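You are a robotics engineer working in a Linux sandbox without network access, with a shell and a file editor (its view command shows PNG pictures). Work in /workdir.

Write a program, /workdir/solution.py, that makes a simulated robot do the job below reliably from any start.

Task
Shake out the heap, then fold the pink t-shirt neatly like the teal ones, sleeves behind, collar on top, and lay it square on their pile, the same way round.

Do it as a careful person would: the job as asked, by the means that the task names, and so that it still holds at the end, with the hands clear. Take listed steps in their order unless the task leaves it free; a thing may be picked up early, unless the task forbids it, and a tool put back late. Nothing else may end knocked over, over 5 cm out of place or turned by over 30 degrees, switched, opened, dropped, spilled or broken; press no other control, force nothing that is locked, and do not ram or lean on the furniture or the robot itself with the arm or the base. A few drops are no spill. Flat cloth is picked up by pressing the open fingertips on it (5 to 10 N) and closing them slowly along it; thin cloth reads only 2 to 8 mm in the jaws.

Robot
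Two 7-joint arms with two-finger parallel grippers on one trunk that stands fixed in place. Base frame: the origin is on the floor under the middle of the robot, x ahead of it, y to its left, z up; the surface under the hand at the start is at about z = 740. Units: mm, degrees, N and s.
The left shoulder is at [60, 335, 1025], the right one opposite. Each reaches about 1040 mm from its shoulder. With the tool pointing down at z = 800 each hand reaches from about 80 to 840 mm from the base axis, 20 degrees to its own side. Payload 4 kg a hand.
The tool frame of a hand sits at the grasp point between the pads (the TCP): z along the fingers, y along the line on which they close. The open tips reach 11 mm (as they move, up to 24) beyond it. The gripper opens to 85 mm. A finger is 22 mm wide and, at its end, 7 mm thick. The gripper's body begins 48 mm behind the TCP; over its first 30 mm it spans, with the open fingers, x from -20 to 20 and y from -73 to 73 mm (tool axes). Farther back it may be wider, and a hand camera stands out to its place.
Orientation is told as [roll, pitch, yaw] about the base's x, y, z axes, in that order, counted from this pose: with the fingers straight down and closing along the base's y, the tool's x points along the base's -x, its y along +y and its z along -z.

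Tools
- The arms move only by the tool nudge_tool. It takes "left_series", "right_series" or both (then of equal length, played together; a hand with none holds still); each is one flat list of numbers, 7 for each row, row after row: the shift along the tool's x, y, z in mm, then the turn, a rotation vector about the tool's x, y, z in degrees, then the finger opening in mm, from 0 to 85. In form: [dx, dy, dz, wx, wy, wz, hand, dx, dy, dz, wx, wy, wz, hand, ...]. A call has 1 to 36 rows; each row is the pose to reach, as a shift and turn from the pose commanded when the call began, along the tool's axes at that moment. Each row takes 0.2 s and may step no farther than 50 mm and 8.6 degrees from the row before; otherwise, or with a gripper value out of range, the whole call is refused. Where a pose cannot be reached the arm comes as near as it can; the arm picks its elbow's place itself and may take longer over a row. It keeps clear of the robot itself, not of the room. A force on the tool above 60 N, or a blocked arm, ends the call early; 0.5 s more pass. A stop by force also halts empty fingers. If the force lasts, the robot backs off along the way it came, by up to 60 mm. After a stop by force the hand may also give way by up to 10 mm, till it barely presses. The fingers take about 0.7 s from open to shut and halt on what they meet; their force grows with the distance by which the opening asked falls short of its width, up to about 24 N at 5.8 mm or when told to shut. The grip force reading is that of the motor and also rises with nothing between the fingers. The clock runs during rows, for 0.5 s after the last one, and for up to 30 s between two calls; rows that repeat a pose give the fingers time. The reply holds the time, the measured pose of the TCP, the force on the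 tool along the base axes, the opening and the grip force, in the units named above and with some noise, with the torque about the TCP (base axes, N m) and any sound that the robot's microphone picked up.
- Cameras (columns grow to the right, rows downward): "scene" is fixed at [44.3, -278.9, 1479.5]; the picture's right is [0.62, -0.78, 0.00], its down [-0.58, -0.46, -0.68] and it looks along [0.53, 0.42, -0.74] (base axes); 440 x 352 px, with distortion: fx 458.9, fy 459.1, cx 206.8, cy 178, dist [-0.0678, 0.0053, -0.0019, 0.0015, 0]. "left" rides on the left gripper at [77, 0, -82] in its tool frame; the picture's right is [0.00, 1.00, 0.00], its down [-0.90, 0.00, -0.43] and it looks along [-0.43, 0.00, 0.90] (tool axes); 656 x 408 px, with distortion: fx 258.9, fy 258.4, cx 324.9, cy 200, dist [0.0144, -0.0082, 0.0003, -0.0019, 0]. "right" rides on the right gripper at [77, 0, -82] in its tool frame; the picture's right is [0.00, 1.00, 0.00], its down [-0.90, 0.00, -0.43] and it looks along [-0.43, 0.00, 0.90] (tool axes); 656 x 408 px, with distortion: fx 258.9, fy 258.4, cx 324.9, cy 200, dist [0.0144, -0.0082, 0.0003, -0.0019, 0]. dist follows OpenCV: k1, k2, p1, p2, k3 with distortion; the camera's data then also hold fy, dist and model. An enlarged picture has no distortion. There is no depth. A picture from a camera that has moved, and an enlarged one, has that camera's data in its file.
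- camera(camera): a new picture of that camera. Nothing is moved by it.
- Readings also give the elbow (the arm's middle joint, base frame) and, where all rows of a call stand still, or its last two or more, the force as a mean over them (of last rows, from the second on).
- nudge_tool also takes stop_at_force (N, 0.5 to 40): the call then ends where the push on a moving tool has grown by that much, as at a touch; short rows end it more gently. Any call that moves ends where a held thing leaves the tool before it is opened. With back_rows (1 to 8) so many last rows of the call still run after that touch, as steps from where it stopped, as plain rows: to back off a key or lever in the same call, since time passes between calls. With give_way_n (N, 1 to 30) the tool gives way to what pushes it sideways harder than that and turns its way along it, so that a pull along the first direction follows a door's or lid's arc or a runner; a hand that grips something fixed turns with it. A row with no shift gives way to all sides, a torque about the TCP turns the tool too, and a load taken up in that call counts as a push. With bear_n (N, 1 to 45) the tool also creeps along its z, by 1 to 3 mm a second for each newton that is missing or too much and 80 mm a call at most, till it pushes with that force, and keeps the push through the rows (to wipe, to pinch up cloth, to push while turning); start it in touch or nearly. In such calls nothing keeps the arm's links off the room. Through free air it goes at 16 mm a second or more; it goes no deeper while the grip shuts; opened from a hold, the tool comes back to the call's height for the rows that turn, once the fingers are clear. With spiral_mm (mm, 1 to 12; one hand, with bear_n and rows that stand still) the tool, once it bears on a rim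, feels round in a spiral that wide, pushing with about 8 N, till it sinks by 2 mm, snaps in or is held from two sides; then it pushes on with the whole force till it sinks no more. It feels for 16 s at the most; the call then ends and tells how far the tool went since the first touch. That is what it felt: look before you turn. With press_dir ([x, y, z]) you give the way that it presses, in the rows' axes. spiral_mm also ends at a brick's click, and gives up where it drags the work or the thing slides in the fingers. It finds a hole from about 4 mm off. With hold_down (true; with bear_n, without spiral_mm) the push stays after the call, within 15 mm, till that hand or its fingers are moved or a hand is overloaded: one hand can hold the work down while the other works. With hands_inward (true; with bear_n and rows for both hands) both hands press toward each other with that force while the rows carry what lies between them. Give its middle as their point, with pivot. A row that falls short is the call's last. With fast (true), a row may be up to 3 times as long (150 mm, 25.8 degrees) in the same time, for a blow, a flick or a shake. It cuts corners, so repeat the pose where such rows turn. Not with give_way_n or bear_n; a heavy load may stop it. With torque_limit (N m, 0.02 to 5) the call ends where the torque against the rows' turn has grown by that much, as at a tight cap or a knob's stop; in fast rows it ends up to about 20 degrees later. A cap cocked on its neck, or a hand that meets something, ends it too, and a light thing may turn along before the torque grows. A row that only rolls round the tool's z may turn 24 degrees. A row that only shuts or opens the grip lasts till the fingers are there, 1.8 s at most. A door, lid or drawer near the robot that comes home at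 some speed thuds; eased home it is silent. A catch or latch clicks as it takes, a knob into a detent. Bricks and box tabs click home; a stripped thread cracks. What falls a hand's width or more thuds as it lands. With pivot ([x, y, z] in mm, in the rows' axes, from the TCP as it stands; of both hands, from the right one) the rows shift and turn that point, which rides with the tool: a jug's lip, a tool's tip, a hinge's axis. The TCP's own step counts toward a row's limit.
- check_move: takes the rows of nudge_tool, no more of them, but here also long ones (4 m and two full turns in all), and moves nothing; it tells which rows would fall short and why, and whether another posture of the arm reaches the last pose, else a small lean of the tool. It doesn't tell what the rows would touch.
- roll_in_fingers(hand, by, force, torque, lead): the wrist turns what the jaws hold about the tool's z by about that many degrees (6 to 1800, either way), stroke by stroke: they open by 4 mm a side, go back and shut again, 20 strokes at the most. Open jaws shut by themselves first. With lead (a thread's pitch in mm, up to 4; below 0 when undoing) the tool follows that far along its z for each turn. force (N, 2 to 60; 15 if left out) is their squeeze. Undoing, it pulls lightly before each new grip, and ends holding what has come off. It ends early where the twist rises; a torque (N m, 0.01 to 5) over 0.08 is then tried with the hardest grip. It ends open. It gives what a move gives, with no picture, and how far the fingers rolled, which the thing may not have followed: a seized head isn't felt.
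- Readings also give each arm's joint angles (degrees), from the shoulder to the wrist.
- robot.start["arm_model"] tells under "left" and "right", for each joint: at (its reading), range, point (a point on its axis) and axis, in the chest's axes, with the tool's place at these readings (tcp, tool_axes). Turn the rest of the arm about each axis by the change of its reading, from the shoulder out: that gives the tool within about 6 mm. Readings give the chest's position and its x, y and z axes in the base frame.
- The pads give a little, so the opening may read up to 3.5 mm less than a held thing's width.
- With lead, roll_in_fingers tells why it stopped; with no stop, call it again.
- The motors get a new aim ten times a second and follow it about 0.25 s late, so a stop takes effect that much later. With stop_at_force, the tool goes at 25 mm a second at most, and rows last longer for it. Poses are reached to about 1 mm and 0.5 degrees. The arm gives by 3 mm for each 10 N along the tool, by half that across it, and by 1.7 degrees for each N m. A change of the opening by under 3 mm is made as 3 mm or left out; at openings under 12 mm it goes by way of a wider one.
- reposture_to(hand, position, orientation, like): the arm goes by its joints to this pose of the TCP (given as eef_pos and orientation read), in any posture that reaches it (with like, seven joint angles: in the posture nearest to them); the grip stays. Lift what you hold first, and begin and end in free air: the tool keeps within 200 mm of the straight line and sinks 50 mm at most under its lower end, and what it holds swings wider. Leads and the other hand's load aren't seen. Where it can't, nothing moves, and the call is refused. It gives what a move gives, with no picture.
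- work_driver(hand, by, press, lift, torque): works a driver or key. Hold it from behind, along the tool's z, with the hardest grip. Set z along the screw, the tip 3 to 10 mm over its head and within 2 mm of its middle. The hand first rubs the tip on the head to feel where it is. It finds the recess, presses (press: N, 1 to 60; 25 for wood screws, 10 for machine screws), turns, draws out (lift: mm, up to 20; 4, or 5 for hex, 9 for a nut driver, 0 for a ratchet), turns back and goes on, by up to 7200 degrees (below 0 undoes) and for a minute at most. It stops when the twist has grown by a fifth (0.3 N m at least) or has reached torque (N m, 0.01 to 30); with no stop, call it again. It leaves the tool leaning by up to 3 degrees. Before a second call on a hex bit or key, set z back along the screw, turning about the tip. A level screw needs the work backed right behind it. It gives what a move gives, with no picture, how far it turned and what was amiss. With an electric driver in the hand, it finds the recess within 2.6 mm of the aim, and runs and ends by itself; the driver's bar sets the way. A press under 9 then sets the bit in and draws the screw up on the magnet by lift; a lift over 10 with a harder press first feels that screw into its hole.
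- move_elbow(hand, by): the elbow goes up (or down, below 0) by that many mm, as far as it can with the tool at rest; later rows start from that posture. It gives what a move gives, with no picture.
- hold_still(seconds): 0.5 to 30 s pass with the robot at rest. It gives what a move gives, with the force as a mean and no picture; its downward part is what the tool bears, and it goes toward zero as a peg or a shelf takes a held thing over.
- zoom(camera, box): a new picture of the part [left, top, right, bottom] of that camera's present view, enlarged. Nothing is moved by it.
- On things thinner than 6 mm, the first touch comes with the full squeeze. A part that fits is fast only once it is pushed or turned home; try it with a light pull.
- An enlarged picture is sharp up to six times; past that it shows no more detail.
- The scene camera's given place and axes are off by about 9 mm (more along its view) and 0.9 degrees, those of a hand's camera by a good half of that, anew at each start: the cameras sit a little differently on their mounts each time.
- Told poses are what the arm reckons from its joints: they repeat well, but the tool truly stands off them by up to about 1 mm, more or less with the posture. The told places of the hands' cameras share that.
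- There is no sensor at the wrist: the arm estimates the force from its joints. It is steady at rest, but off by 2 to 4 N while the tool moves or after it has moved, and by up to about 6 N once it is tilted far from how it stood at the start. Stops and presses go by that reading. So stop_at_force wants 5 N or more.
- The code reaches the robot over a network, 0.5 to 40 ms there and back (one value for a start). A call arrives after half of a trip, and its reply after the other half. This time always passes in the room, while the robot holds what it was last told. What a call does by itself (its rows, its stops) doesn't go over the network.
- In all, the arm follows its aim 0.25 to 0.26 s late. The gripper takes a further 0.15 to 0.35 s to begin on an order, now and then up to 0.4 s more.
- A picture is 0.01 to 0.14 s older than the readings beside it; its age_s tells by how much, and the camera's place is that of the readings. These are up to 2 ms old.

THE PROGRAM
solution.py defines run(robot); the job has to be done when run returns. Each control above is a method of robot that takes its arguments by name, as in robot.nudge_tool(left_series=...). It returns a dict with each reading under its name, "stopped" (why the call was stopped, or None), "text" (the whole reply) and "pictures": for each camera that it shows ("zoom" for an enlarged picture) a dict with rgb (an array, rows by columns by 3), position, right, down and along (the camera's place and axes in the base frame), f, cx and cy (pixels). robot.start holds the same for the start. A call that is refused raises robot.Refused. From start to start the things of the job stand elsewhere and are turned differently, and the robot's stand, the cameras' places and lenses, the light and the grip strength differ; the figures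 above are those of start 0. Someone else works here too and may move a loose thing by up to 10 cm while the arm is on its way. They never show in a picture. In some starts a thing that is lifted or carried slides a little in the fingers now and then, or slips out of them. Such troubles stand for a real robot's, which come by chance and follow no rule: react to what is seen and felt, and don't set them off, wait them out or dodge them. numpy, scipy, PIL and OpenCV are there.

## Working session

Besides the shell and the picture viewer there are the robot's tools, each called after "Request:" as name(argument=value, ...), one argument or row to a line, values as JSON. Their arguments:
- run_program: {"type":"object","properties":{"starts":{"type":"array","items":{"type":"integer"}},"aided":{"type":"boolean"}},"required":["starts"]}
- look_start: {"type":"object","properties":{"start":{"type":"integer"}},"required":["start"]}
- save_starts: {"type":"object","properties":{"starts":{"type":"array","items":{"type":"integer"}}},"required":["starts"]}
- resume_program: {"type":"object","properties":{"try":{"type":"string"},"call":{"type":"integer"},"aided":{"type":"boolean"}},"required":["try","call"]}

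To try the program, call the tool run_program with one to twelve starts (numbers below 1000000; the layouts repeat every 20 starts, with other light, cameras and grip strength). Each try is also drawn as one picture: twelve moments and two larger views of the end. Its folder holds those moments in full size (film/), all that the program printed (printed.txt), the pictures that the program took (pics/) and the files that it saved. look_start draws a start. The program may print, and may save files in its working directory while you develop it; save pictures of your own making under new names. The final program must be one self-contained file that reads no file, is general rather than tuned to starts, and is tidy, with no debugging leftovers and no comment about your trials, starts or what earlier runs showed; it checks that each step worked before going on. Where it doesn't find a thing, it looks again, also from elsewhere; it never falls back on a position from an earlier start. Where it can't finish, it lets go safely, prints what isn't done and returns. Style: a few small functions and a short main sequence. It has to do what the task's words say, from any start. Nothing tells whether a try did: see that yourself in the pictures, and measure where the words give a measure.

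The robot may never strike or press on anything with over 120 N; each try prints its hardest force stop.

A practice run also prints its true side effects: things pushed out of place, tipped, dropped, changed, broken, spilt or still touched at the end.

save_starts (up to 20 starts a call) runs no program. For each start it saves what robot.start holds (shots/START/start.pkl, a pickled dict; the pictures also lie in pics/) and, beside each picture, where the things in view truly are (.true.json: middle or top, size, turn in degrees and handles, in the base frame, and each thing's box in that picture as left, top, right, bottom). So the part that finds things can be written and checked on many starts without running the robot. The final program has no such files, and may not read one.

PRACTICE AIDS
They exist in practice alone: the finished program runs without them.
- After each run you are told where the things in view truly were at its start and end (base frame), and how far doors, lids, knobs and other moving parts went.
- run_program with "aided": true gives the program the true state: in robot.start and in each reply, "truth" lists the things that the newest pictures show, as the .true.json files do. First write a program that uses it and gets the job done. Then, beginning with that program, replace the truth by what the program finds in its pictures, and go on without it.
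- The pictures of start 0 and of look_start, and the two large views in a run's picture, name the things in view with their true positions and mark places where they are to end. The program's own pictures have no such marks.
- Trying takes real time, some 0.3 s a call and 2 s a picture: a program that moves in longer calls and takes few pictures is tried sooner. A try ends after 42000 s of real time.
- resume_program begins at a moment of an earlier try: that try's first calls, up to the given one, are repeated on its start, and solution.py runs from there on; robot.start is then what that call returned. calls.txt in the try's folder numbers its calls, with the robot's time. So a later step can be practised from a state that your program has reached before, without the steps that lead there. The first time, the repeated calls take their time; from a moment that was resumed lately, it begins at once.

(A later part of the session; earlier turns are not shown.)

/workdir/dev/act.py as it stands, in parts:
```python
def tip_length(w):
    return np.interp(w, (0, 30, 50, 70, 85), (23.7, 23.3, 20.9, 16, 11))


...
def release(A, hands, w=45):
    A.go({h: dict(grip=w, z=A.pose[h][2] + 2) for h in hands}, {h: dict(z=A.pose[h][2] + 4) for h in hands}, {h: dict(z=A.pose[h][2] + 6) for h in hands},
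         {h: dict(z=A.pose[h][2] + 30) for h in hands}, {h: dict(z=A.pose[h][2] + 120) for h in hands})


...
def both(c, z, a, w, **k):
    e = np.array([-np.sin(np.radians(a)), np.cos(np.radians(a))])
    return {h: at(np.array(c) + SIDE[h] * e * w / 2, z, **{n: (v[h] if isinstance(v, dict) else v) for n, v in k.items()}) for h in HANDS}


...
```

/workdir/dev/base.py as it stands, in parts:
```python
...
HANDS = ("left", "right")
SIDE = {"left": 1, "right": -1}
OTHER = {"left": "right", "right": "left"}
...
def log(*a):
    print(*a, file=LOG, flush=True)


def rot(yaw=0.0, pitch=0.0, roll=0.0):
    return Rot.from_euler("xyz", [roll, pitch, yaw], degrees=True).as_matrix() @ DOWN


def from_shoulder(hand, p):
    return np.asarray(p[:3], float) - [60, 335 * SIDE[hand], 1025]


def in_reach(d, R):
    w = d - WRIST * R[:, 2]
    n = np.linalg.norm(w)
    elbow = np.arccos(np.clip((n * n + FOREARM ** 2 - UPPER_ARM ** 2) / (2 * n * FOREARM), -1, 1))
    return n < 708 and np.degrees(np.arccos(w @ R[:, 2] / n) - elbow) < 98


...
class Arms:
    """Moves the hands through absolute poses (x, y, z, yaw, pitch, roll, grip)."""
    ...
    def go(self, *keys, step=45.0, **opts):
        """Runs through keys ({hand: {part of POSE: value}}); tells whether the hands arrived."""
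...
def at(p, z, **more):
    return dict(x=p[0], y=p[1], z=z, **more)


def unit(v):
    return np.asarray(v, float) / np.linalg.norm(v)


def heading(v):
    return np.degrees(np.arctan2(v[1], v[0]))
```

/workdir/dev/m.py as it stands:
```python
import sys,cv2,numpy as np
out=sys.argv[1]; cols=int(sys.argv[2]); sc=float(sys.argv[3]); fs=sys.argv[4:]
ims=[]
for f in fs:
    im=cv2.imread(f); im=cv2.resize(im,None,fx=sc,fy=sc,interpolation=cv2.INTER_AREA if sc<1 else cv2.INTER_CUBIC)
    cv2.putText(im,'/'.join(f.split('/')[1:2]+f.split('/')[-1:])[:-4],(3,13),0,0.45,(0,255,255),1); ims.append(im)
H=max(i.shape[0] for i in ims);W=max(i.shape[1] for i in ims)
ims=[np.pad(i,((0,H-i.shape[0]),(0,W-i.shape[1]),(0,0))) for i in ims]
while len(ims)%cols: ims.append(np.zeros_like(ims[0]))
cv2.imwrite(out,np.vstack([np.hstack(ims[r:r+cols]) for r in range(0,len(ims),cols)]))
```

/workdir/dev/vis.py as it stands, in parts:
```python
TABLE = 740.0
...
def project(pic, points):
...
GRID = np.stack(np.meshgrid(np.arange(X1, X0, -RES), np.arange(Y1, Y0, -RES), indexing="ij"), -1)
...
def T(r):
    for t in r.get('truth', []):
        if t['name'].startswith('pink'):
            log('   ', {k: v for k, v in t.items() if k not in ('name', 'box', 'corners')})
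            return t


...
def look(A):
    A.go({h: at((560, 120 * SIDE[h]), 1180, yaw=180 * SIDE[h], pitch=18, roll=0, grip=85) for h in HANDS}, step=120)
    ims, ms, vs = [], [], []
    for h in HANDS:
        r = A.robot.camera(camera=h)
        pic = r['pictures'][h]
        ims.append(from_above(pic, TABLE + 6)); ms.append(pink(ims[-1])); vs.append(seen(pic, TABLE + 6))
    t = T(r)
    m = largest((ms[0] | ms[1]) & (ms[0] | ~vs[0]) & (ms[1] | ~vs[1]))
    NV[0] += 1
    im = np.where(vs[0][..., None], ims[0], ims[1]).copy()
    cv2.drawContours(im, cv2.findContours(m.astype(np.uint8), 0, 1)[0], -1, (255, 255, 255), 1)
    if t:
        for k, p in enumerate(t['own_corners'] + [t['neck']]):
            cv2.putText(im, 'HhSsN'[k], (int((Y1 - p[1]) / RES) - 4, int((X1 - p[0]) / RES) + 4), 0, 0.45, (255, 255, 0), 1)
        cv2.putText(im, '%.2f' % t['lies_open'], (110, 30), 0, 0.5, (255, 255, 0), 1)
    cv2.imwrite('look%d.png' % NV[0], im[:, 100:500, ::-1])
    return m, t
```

View /workdir/view/b.png

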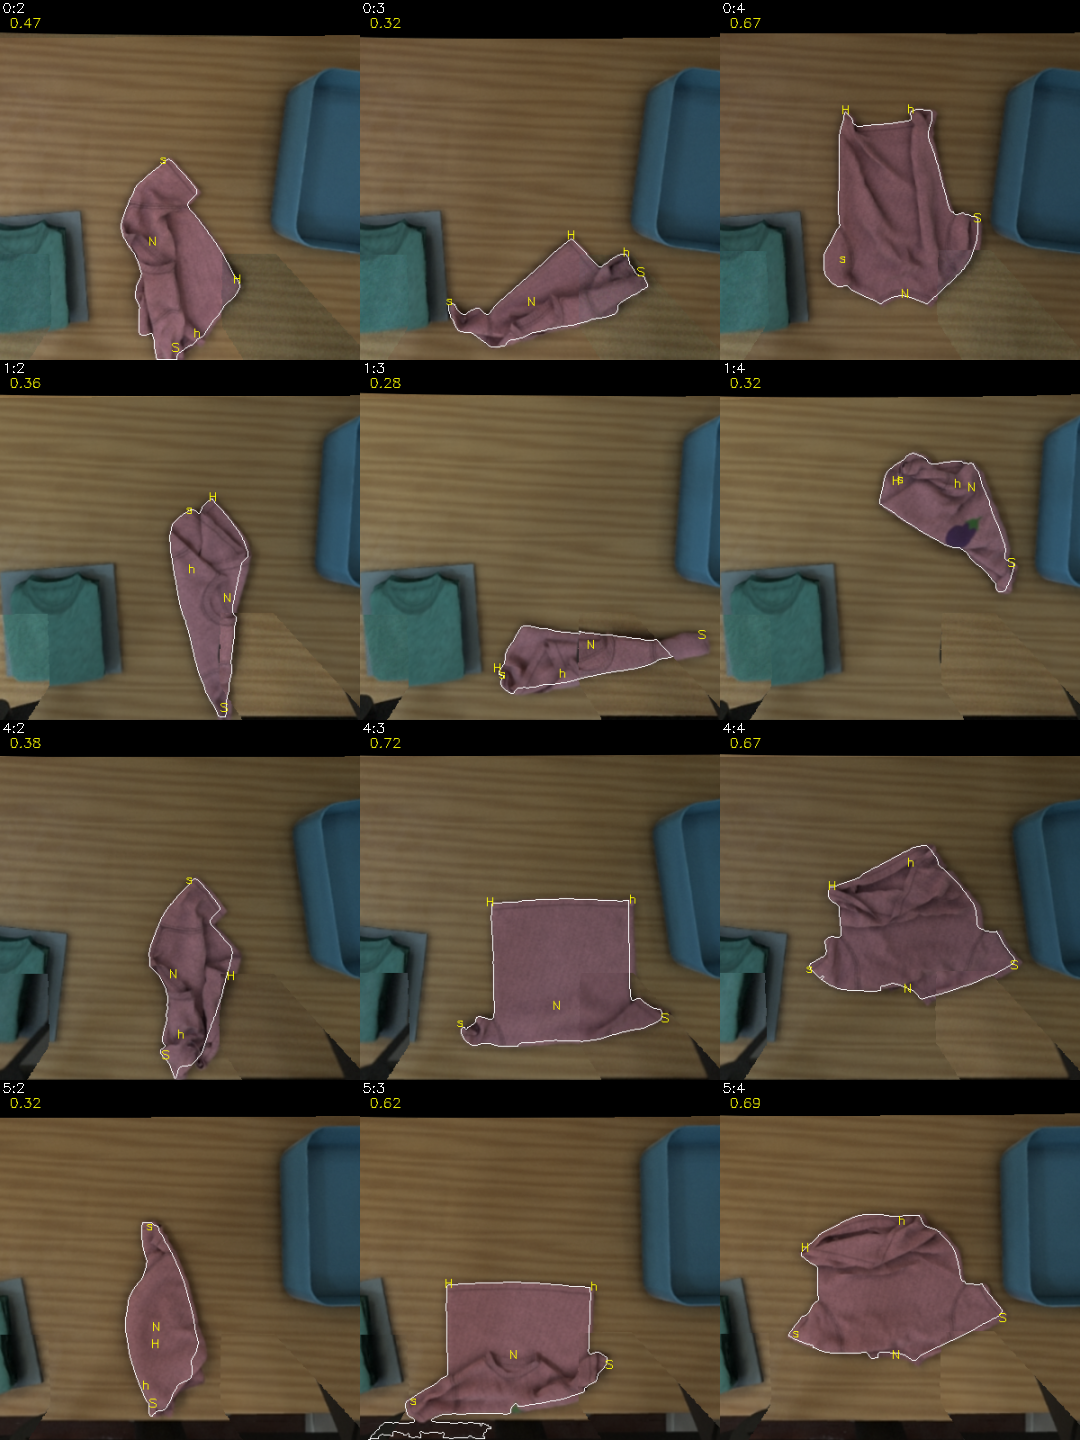

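View /workdir/view/a.png

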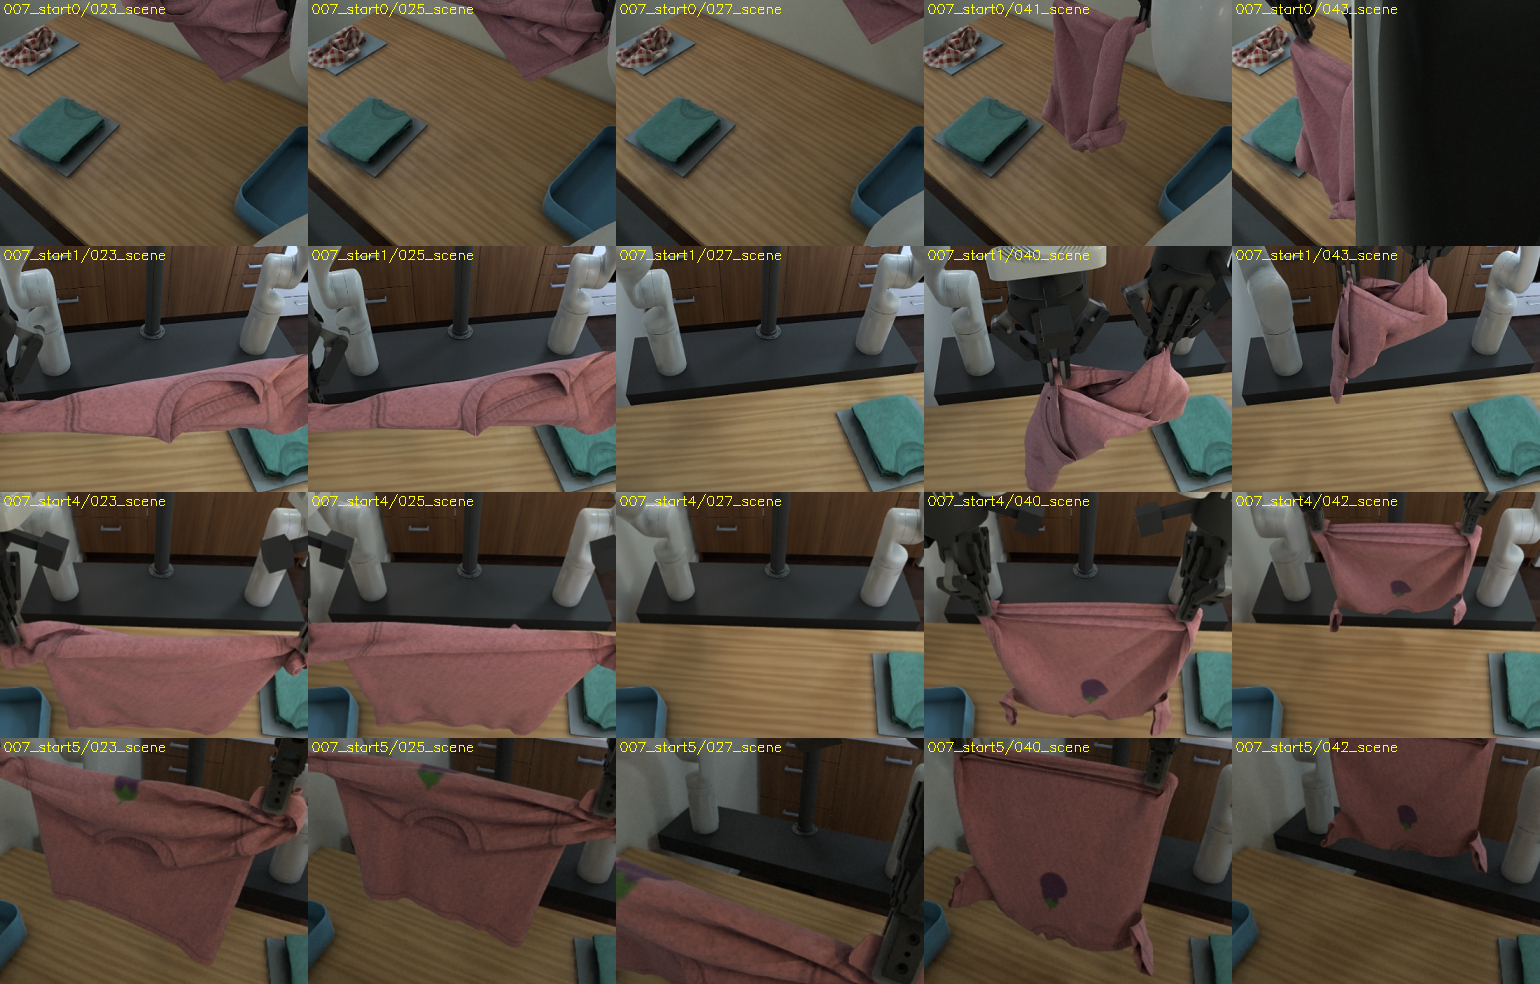

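```bash
cd /workdir; for s in 4 5; do sed 's/stopped in row.*got/STOP/; s/\.[0-9]\b//g; s/.*own_corners//' runs/007_start$s/log.txt | cut -c1-250 | tail -n 19; done; cat runs/007_start4/calls.txt | tr '\n' ';'
```

```text
': [[836, 115, 913], [824, -183, 937], [755, -236, 1208], [754, 162, 1213]], 'lies_open': 0.31, 'neck': [723, 3, 1136]}
  rows 10 real 135 dt 5 clock 56  ('l', [308, 135, 785], 3, [3, -5, 0]) ('r', [352, -270, 784], 3, [1, 1, 2])
  rows 6 real 33 dt 2 clock 58  ('l', [308, 136, 905], 45, [1, -2, 0]) ('r', [352, -270, 904], 45, [1, -1, 0])
  rows 4 real 3 dt 2 clock 61  ('l', [560, 120, 1179], 85, [-0, -1, 1]) ('r', [561, -120, 1179], 84, [1, -1, 1])
': [[595, 114, 742], [602, -204, 746], [337, -276, 750], [328, 178, 770]], 'lies_open': 0.72, 'neck': [365, -35, 743]}
two [578.59515571  93.28719723] [ 585.16862745 -181.61568627]
  rows 4 real 2 dt 2 clock 64  ('l', [578, 94, 850], 50, [0, -0, -0]) ('r', [586, -182, 850], 50, [0, -1, 1])
  rows 10 real 34 dt 3 clock 67  ('l', [579, 92, 765], 4, [1, -4, 4]) ('r', [588, -181, 766], 4, [1, -1, 8])
  rows 8 real 56 dt 3 clock 70  ('l', [518, 115, 1222], 3, [1, -11, -1]) ('r', [519, -149, 1221], 3, [1, 7, 0])
  rows 2 real 20 dt 1 clock 71 STOP ('l', [516, 115, 1223], 3, [0, -11, -0]) ('r', [517, -148, 1223], 3, [0, 7, 1])
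  NOT ARRIVED
': [[516, 91, 1218], [514, -126, 1215], [562, -161, 906], [577, 140, 891]], 'lies_open': 0.13, 'neck': [499, 16, 826]}
width 253.60121395775099
  rows 5 real 47 dt 2 clock 73  ('l', [332, 110, 1219], 3, [1, -8, 0]) ('r', [331, -144, 1219], 3, [0, 4, -0])
': [[332, 87, 1213], [329, -122, 1211], [306, -161, 863], [287, 160, 880]], 'lies_open': 0.31, 'neck': [203, 17, 840]}
  rows 10 real 52 dt 2 clock 76  ('l', [706, 112, 786], 3, [0, -10, 0]) ('r', [732, -146, 785], 3, [0, 6, 1])
  rows 6 real 27 dt 1 clock 78  ('l', [707, 116, 904], 44, [1, -6, -0]) ('r', [733, -151, 904], 45, [0, 2, 0])
  rows 4 real 29 dt 2 clock 80  ('l', [562, 125, 1176], 84, [1, -2, 2]) ('r', [561, -125, 1178], 84, [-0, -2, 0])
': [[631, 154, 742], [683, -23, 749], [455, -253, 741], [447, 201, 743]], 'lies_open': 0.67, 'neck': [404, -15, 747]}
  rows 10 real 146 dt 5 clock 57  ('l', [311, 194, 783], 5, [1, -2, 1]) ('r', [350, -211, 785], 5, [-0, 3, 0])
  rows 6 real 33 dt 1 clock 59  ('l', [310, 195, 902], 45, [-0, 0, 0]) ('r', [350, -212, 905], 45, [-1, -1, 0])
  rows 4 real 7 dt 2 clock 61  ('l', [560, 121, 1177], 85, [-1, 1, 1]) ('r', [559, -120, 1179], 85, [1, 2, 0])
': [[548, 206, 742], [541, -118, 742], [367, -153, 741], [288, 281, 747]], 'lies_open': 0.62, 'neck': [389, 61, 746]}
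two [531.4551495  191.10963455] [526.03546099 -95.67375887]
  rows 4 real 2 dt 1 clock 63  ('l', [532, 195, 848], 50, [1, 0, 3]) ('r', [526, -98, 850], 50, [-0, -1, 0])
  rows 10 real 21 dt 2 clock 65  ('l', [535, 192, 766], 4, [2, -2, 11]) ('r', [528, -95, 766], 7, [2, 1, 7])
  rows 8 real 64 dt 3 clock 69  ('l', [520, 178, 1220], 3, [0, -12, 0]) ('r', [518, -96, 1221], 3, [-1, 13, -0])
  rows 2 real 19 dt 1 clock 70 STOP ('l', [519, 176, 1220], 3, [0, -10, 1]) ('r', [517, -94, 1222], 3, [1, 11, -2])
  NOT ARRIVED
': [[522, 161, 1208], [518, -77, 1219], [560, -164, 885], [551, 226, 892]], 'lies_open': 0.13, 'neck': [503, 33, 820]}
width 260.80533598878736
  rows 5 real 50 dt 2 clock 72  ('l', [332, 172, 1219], 3, [0, -6, 1]) ('r', [332, -89, 1218], 3, [1, 7, 0])
': [[336, 157, 1207], [333, -73, 1214], [317, -156, 876], [266, 231, 892]], 'lies_open': 0.34, 'neck': [198, 38, 839]}
  rows 10 real 59 dt 2 clock 75  ('l', [706, 177, 784], 3, [1, -12, 0]) ('r', [731, -95, 784], 3, [-2, 13, -0])
  rows 6 real 28 dt 1 clock 77  ('l', [706, 183, 902], 45, [0, -3, 0]) ('r', [733, -101, 901], 44, [-1, 5, -0])
  NOT ARRIVED
  rows 4 real 27 dt 2 clock 80  ('l', [560, 118, 1178], 85, [0, 0, 0]) ('r', [560, -118, 1180], 84, [0, 0, 0])
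': [[627, 213, 742], [687, -2, 761], [472, -227, 742], [438, 232, 749]], 'lies_open': 0.69, 'neck': [389, 11, 742]}
1 8.4 s reposture_to;2 16.9 s reposture_to;3 17.9 s nudge_tool;4 17.9 s camera;5 18.0 s camera;6 20.1 s nudge_tool;7 23.8 s nudge_tool;8 28.0 s nudge_tool;9 31.1 s nudge_tool;10 32.9 s nudge_tool;11 35.1 s nudge_tool;12 35.1 s camera;13 35.2 s camera;14 37.5 s nudge_tool;15 40.8 s nudge_tool;16 45.7 s nudge_tool;17 45.7 s camera;18 47.6 s nudge_tool;19 47.6 s camera;20 51.0 s nudge_tool;21 51.0 s camera;22 56.7 s nudge_tool;23 58.7 s nudge_tool;24 61.6 s nudge_tool;25 61.6 s camera;26 61.7 s camera;27 64.0 s nudge_tool;28 67.0 s nudge_tool;29 70.2 s nudge_tool;30 71.3 s nudge_tool;31 71.3 s camera;32 73.9 s nudge_tool;33 73.9 s camera;34 76.5 s nudge_tool;35 78.2 s nudge_tool;36 80.9 s nudge_tool;37 80.9 s camera;38 80.9 s camera;
```

```bash
cd /workdir; cat >> dev/act.py <<'E'


def level_grip(h, p, jaw):
    """Yaw and pitch that close the jaws along `jaw` at p with both tips level, or as nearly along it as reach allows."""
    d = from_shoulder(h, [*p, TABLE + 24]) * [1.005, 1.005, 1]
    for swing in (0, 15, -15, 30, -30, 45, -45, 60, -60, 75, -75, 90):
        yaw = (heading(jaw) + swing) % 180 + 90
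        for pitch in sorted(range(-32, 33, 4), key=abs):
            if in_reach(d, rot(yaw, pitch)):
                return yaw - 360 * (h == "right"), pitch
    return heading(d) + 180 * SIDE[h], 0


def scoop(A, spots, w=44, z0=None, press=1.5, sweep=1.0, over=850):
    """spots: hand -> (point that the inner finger holds, outward direction)."""
    z0 = TABLE if z0 is None else z0
    keys = [{h: at((430, 330 * SIDE[h]), 1100, pitch=0) for h in HANDS if h not in spots}] + [{} for _ in range(10)]
    gs = [w, w, w, w, w * .8, w * .6, w * .4, w * .2, 0, 0, 0]
    for h, (p, n) in spots.items():
        yaw, pitch = level_grip(h, p + n * w / 2, n)
        R = rot(yaw, pitch)
        n = R[:2, 1] * np.sign(R[:2, 1] @ n)
        for i, g in enumerate(gs):
            lag = gs[max(i - 1, 0)]
            tcp = np.array([*(p + n * (w / 2 - sweep * (w - lag) / 2)), z0 - press]) - R[:, 2] * tip_length(lag)
            tcp[2] += 10 * abs(np.sin(np.radians(pitch)))
            z = (over + 70, over, tcp[2] + 15)[i] if i < 3 else tcp[2]
            keys[i][h] = at(tcp, z, yaw=yaw + 0.7 * (i % 2), pitch=pitch, roll=0, grip=g)
    A.go(*keys[:2], step=120)
    A.go(*keys[2:])


def peek(A, hands):
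    for h in hands:
        A.robot.zoom(camera=h, box=[200, 170, 460, 350])
E
cat > dev/t1.py <<'E'

def run(robot):
    A = Arms(robot)
    t = T(robot.start)
    H, h = (np.array(c[:2]) for c in t['own_corners'][:2])
    if H[1] < h[1]: H, h = h, H
    e = unit(H - h); n = np.array([e[1], -e[0]])
    p, q = H - 14 * e - 28 * n, h + 14 * e - 28 * n
    scoop(A, {'left': (p, n), 'right': (q, n)})
    peek(A, HANDS)
    c, a0, w = (p + q) / 2, heading(p - q) - 90, np.linalg.norm(p - q) - 4
    Y = {h: A.pose[h][3] - a0 for h in HANDS}
    A.go(both(c - 40 * n, 900, a0, w), both((480, -30), 1200, 0, w, yaw=Y, pitch=0), step=110)
    peek(A, HANDS)
    T(A.robot.camera(camera='scene'))
    A.go(*[both((480 + dx, -30), 1200 + dz, 0, w) for dx, dz in ((70, 0), (-60, 0), (70, 0), (-60, 0), (-170, 0))], step=140)
    T(A.robot.camera(camera='scene'))
    for h in HANDS: robot.camera(camera=h)
    A.go(both((310, -50), 1150, 0, w), both((620, -30), 830, 0, w), both((690, -25), 772, 0, w), step=60)
    peek(A, HANDS)
    A.go(both((690, -25), 770, 0, w - 8))
    release(A, HANDS, 36)
    m, t = look(A)
    for h in HANDS: robot.zoom(camera=h, box=[130, 20, 530, 400])
E
cat dev/base.py dev/vis.py dev/act.py dev/t1.py > solution.py
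```

```text
(no output)
```

Request:
resume_program(
  try="007_start4",
  call=26,
  aided=true,
)

```text
start 4: the program ran to its end; ended at 82 s after 22 calls; force stops 0; side effects: none; picture: runs/008_start4/film.png
truly, at the start (base frame, mm): pink t-shirt middle [430.0, -37.0, 768.0], its own corners (two of the hem, then the upper outer ends) [[365.0, -27.0, 742.0], [405.0, -110.0, 742.0], [438.0, -133.0, 741.0], [375.0, 39.0, 741.0]], the middle of its top edge [531.0, -45.0, 742.0], 20% lying open; washing tub middle [634.0, -388.0, 780.0], turned -172.0 degrees; folded teal t-shirt middle [416.0, 388.0, 779.0], turned -95.0 degrees; folded teal t-shirt middle [425.0, 386.0, 758.0], turned -98.0 degrees; ironing pad middle [421.0, 392.0, 744.0], turned -96.0 degrees
truly, at the end (base frame, mm): pink t-shirt middle [483.0, -34.0, 745.0], its own corners (two of the hem, then the upper outer ends) [[702.0, 131.0, 742.0], [696.0, -179.0, 749.0], [375.0, -266.0, 745.0], [374.0, 106.0, 741.0]], the middle of its top edge [299.0, -42.0, 742.0], 90% lying open
```

```bash
cd /workdir; cat > dev/lg.sh <<'E'
sed 's/stopped in row.*got/STOP/; s/\.[0-9]\b//g; s/.*own_corners.: //; s/; the commanded pose.*one//; s/, / /g' runs/$1/log.txt | cut -c1-${2:-200}
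E
sh dev/lg.sh 008_start4; tail -23 runs/008_start4/calls.txt | tr '\n' ';'; python3 dev/m.py view/a.png 3 0.8 $(ls runs/008_start4/pics/*.png | grep -v /000_ | grep -E "zoom|scene") $(ls runs/008_start4/pics/*right.png | tail -2)
```

```text
[[595 114 742] [602 -204 746] [337 -276 750] [328 178 770]] 'lies_open': 0.72 'neck': [365 -35 743]}
  rows 5 real 2 dt 2 clock 63  ('l' [588 100 849] 44 [0 -1 -0]) ('r' [593 -190 850] 43 [1 -1 1])
  rows 10 real 27 dt 2 clock 66  ('l' [568 98 765] 4 [2 -3 6]) ('r' [574 -190 766] 2 [2 -1 9])
  rows 5 real 37 dt 2 clock 68  ('l' [481 113 1199] 4 [1 -2 0]) ('r' [479 -173 1200] 2 [0 -0 0])
[[485 125 1175] [482 -181 1184] [452 -237 840] [479 115 833]] 'lies_open': 0.21 'neck': [447 -23 771]}
  rows 5 real 56 dt 4 clock 72  ('l' [311 113 1200] 4 [0 -2 -0]) ('r' [309 -172 1200] 2 [1 -1 1])
[[313 125 1176] [311 -180 1184] [304 -227 835] [316 112 830]] 'lies_open': 0.17 'neck': [294 -25 768]}
  rows 11 real 52 dt 3 clock 76  ('l' [689 118 771] 4 [-1 -0 1]) ('r' [688 -166 772] 2 [1 -1 1])
  rows 1 real 20 dt 1 clock 78  ('l' [689 114 770] 4 [-0 -1 2]) ('r' [688 -163 769] 2 [1 -0 2])
  rows 6 real 11 dt 1 clock 79  ('l' [690 114 890] 36 [-0 -2 -1]) ('r' [688 -164 889] 36 [1 -2 0])
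  rows 4 real 1 dt 1 clock 81  ('l' [560 120 1180] 85 [0 -2 1]) ('r' [559 -120 1180] 84 [-0 -1 -0])
[[702 131 742] [696 -179 749] [375 -266 745] [374 106 741]] 'lies_open': 0 'neck': [299 -42 742]}
26 61.7 s camera;27 63.9 s nudge_tool;28 66.4 s nudge_tool;29 66.4 s zoom;30 66.4 s zoom;31 68.8 s nudge_tool;32 68.8 s zoom;33 68.8 s zoom;34 68.8 s camera;35 72.8 s nudge_tool;36 72.8 s camera;37 72.8 s camera;38 72.8 s camera;39 76.6 s nudge_tool;40 76.6 s zoom;41 76.6 s zoom;42 78.1 s nudge_tool;43 79.8 s nudge_tool;44 81.7 s nudge_tool;45 81.7 s camera;46 81.8 s camera;47 81.9 s zoom;48 81.9 s zoom;
```

View /workdir/view/a.png

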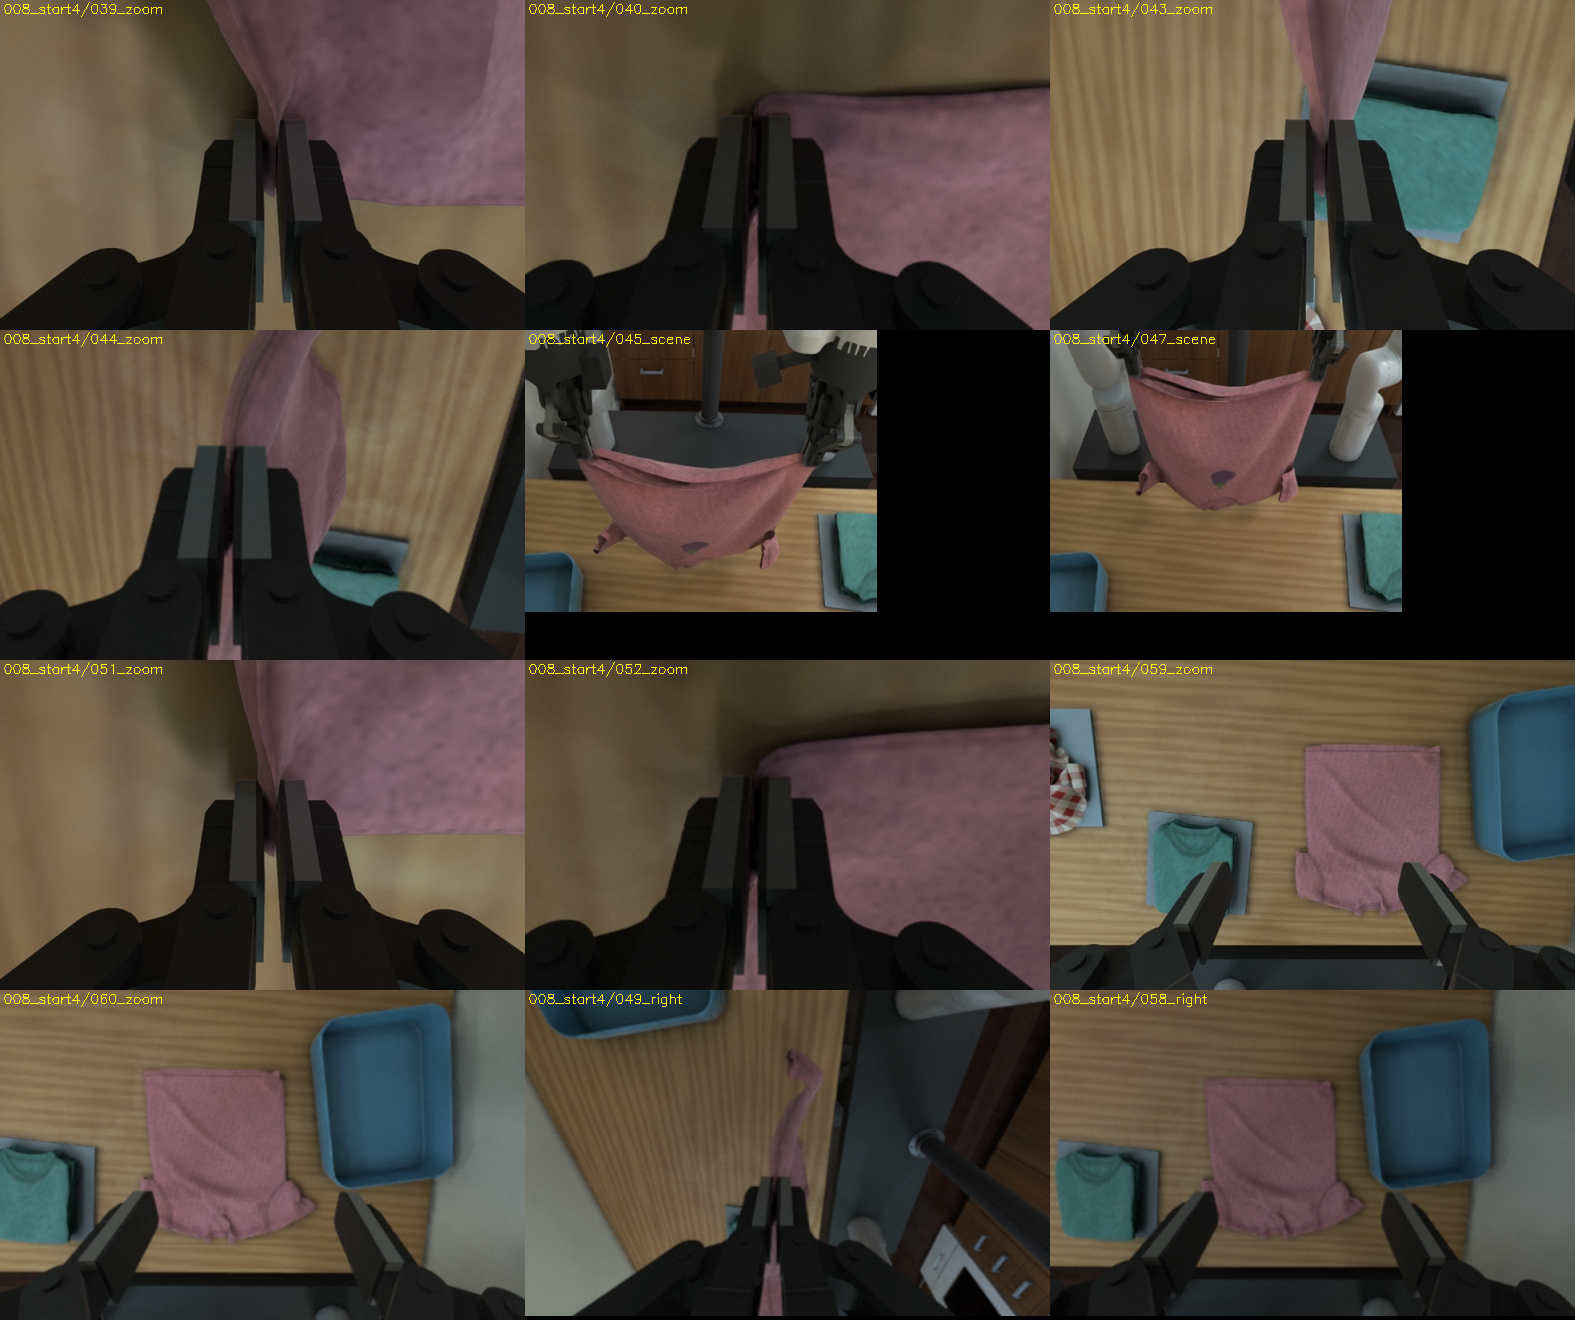

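```bash
cd /workdir; cat >> dev/act.py <<'E'


def carry_over(A, moves, rise, end_z, n=9):
    """moves: hand -> shift; carries what the hands hold along an arch."""
    start = {h: A.pose[h].copy() for h in moves}
    keys = []
    for a in np.linspace(0, np.pi, n + 1)[1:]:
        t = (1 - np.cos(a)) / 2
        keys.append({h: at(start[h][:2] + t * d, start[h][2] + rise * np.linalg.norm(d) / 2 * np.sin(a) + t * end_z) for h, d in moves.items()})
    return A.go(*keys, step=49)


def let_go(A, away, w=22):
    p = {h: A.pose[h].copy() for h in away}
    A.go(*[{h: at(p[h][:2] + s * away[h], p[h][2] + z, grip=w) for h in away} for s, z in ((1, 1), (2, 2), (4, 4), (20, 14), (35, 50), (35, 95))])


def closeup(A, c, name):
    """zoomed near-vertical view of the spot c from the left hand"""
    A.go({'right': at((430, -330), 1100, pitch=0, yaw=-180), 'left': at((c[0] - 110, c[1]), 1130, yaw=180, pitch=22, roll=0, grip=85)}, step=120)
    r = A.robot.camera(camera='left'); t = T(r)
    pic = A.robot.zoom(camera='left', box=[160, 20, 490, 300])['pictures']['zoom']
    G = np.stack(np.meshgrid(np.arange(c[0] + 260, c[0] - 260, -1.), np.arange(c[1] + 280, c[1] - 280, -1.), indexing='ij'), -1)
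    uv = project(pic, np.dstack([G, np.full(G.shape[:2], TABLE + 5)])).astype(np.float32)
    im = cv2.remap(pic['rgb'], uv[..., 0], uv[..., 1], cv2.INTER_LINEAR)
    if t:
        for k, p in enumerate(t['own_corners'] + [t['neck']]):
            cv2.putText(im, 'HhSsN'[k], (int(c[1] + 280 - p[1]) - 4, int(c[0] + 260 - p[0]) + 4), 0, 0.45, (255, 255, 0), 1)
    cv2.imwrite(name + '.png', im[..., ::-1])
    return t
E
cat > dev/t1.py <<'E'

def run(robot):
    A = Arms(robot)
    t = T(robot.start)
    for x, y, z, yaw, pitch in ((560, 120, 1180, 180, 18), (440, 130, 1150, 180, 5), (480, 200, 1100, 90, 0), (480, 150, 1100, 0, 10), (480, 150, 1000, 240, 0)):
        A.go({h: at((x, y * SIDE[h]), z, yaw=yaw * SIDE[h], pitch=pitch) for h in HANDS}, step=120)
        for h in HANDS: robot.camera(camera=h)
    closeup(A, (500, -30), 'c0')
    m, t = look(A)
    H, h = (np.array(c[:2]) for c in t['own_corners'][:2])
    o = (H + h) / 2; n = unit(o - t['neck'][:2]); e = np.array([-n[1], n[0]])
    P = GRID[m]; U, V = (P - o) @ n, (P - o) @ e
    for side, hand in ((-1, 'right'), (1, 'left')):
        out = side * e
        k = np.argmax(np.where(U < -250, V * side, -1e3))
        vs = V[k] * side; sl = o + U[k] * n + out * (vs - 28)
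        if side < 0: sl = np.array(t['own_corners'][2][:2]) - 32 * out + 8 * n
        hem = o - 18 * n + out * (157 - 24)
        log('fold', side, sl, hem)
        scoop(A, {hand: (sl, out), OTHER[hand]: (hem, out)})
        peek(A, HANDS)
        carry_over(A, {g: -2 * ((p - o) @ out - 90) * out for g, p in ((hand, sl), (OTHER[hand], hem))}, 0.7, 14)
        robot.camera(camera='scene')
        let_go(A, {g: -out for g in HANDS})
        closeup(A, (500, -30), 'c%d' % (1 if side < 0 else 2))
E
cat dev/base.py dev/vis.py dev/act.py dev/t1.py > solution.py
```

```text
(no output)
```

Request:
resume_program(
  try="008_start4",
  call=48,
  aided=true,
)

```text
start 4: the program ran to its end; ended at 118 s after 41 calls; force stops 0; side effects: none; picture: runs/009_start4/film.png
truly, at the start (base frame, mm): pink t-shirt middle [430.0, -37.0, 768.0], its own corners (two of the hem, then the upper outer ends) [[365.0, -27.0, 742.0], [405.0, -110.0, 742.0], [438.0, -133.0, 741.0], [375.0, 39.0, 741.0]], the middle of its top edge [531.0, -45.0, 742.0], 20% lying open; washing tub middle [634.0, -388.0, 780.0], turned -172.0 degrees; folded teal t-shirt middle [416.0, 388.0, 779.0], turned -95.0 degrees; folded teal t-shirt middle [425.0, 386.0, 758.0], turned -98.0 degrees; ironing pad middle [421.0, 392.0, 744.0], turned -96.0 degrees
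truly, at the end (base frame, mm): pink t-shirt middle [483.0, -8.0, 747.0], its own corners (two of the hem, then the upper outer ends) [[705.0, 129.0, 742.0], [691.0, -45.0, 749.0], [362.0, -20.0, 763.0], [374.0, 106.0, 741.0]], the middle of its top edge [297.0, -37.0, 743.0], 70% lying open; washing tub middle [634.0, -388.0, 780.0], turned -172.0 degrees
```

```bash
cd /workdir; sh dev/lg.sh 009_start4 220 | tail -n +8; ls -l --time-style=+%T runs/009_start4/c*.png | cut -c30-; python3 dev/m.py view/a.png 3 1 runs/009_start4/c?.png  $(ls runs/009_start4/pics/*.png | grep -v /000_ | grep -E "scene")
```

```text
[[702 131 742] [696 -179 749] [375 -266 745] [374 106 741]] 'lies_open': 0 'neck': [299 -42 742]}
  rows 3 real 1 dt 1 clock 95  ('l' [560 120 1178] 85 [0 -3 1]) ('r' [560 -118 1177] 84 [1 -1 1])
[[702 131 742] [696 -179 749] [375 -266 745] [374 106 741]] 'lies_open': 0 'neck': [299 -42 742]}
fold -1 [ 381.55336807 -233.67271482] [ 686.99714674 -157.67472279]
  rows 5 real 2 dt 2 clock 97  ('l' [677 -179 850] 44 [2 -3 2]) ('r' [382 -256 848] 43 [1 -1 3])
  rows 10 real 19 dt 2 clock 100  ('l' [675 -159 766] 3 [1 -5 6]) ('r' [383 -234 766] 3 [0 -5 16])
  rows 9 real 93 dt 7 clock 107  ('l' [669 -72 776] 3 [0 -2 3]) ('r' [371 -24 774] 3 [1 -2 2])
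  rows 6 real 13 dt 1 clock 108  ('l' [668 -36 871] 22 [0 -2 0]) ('r' [370 10 869] 22 [1 -1 1])
  rows 4 real 1 dt 0 clock 109 stopped in row 2 (left hand): the arm was blocked (arm near the other arm) left hand out of reach approached as far as the arm can: row 1 (row 1: the arm would meet the other arm; short by 
  NOT ARRIVED
[[705 129 742] [691 -45 749] [362 -20 763] [374 106 741]] 'lies_open': 0 'neck': [297 -37 743]}
fold 1 [373.25872618 122.02830702] [675.03924799 108.05636056]
  rows 4 real 2 dt 1 clock 111 stopped in row 2 (left hand): the arm was blocked (arm near the other arm) left hand out of reach approached as far as the arm can: row 1 (row 1: the arm would meet the other arm; short by 
  NOT ARRIVED
  rows 16 real 1 dt 1 clock 112  left hand out of reach approached as far as the arm can: row 1 (row 1: the arm would meet the other arm; short by 19 mm and 2 degrees) right hand out of reach approached as far as the arm
  NOT ARRIVED
  rows 9 real 1 dt 1 clock 114  left hand out of reach approached as far as the arm can: row 1 (row 1: the arm would meet the other arm; short by 18 mm and 0 degrees) ('l' [626 -15 869] 0 [2 -2 1]) ('r' [409 14 879] 0 [1
  NOT ARRIVED
  rows 6 real 2 dt 2 clock 116  ('l' [627 -50 964] 22 [0 -2 2]) ('r' [411 -19 974] 22 [1 -1 1])
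  rows 3 real 1 dt 1 clock 117  left hand out of reach approached as far as the arm can: row 1 (row 1: the arm would meet the other arm; short by 95 mm and 2 degrees) right hand out of reach approached as far as the arm 
  NOT ARRIVED
[[705 129 742] [691 -45 749] [362 -20 763] [374 106 741]] 'lies_open': 0 'neck': [297 -37 743]}
26 00:35:00 runs/009_start4/c0.png
58 00:37:13 runs/009_start4/c1.png
67 00:37:23 runs/009_start4/c2.png
```

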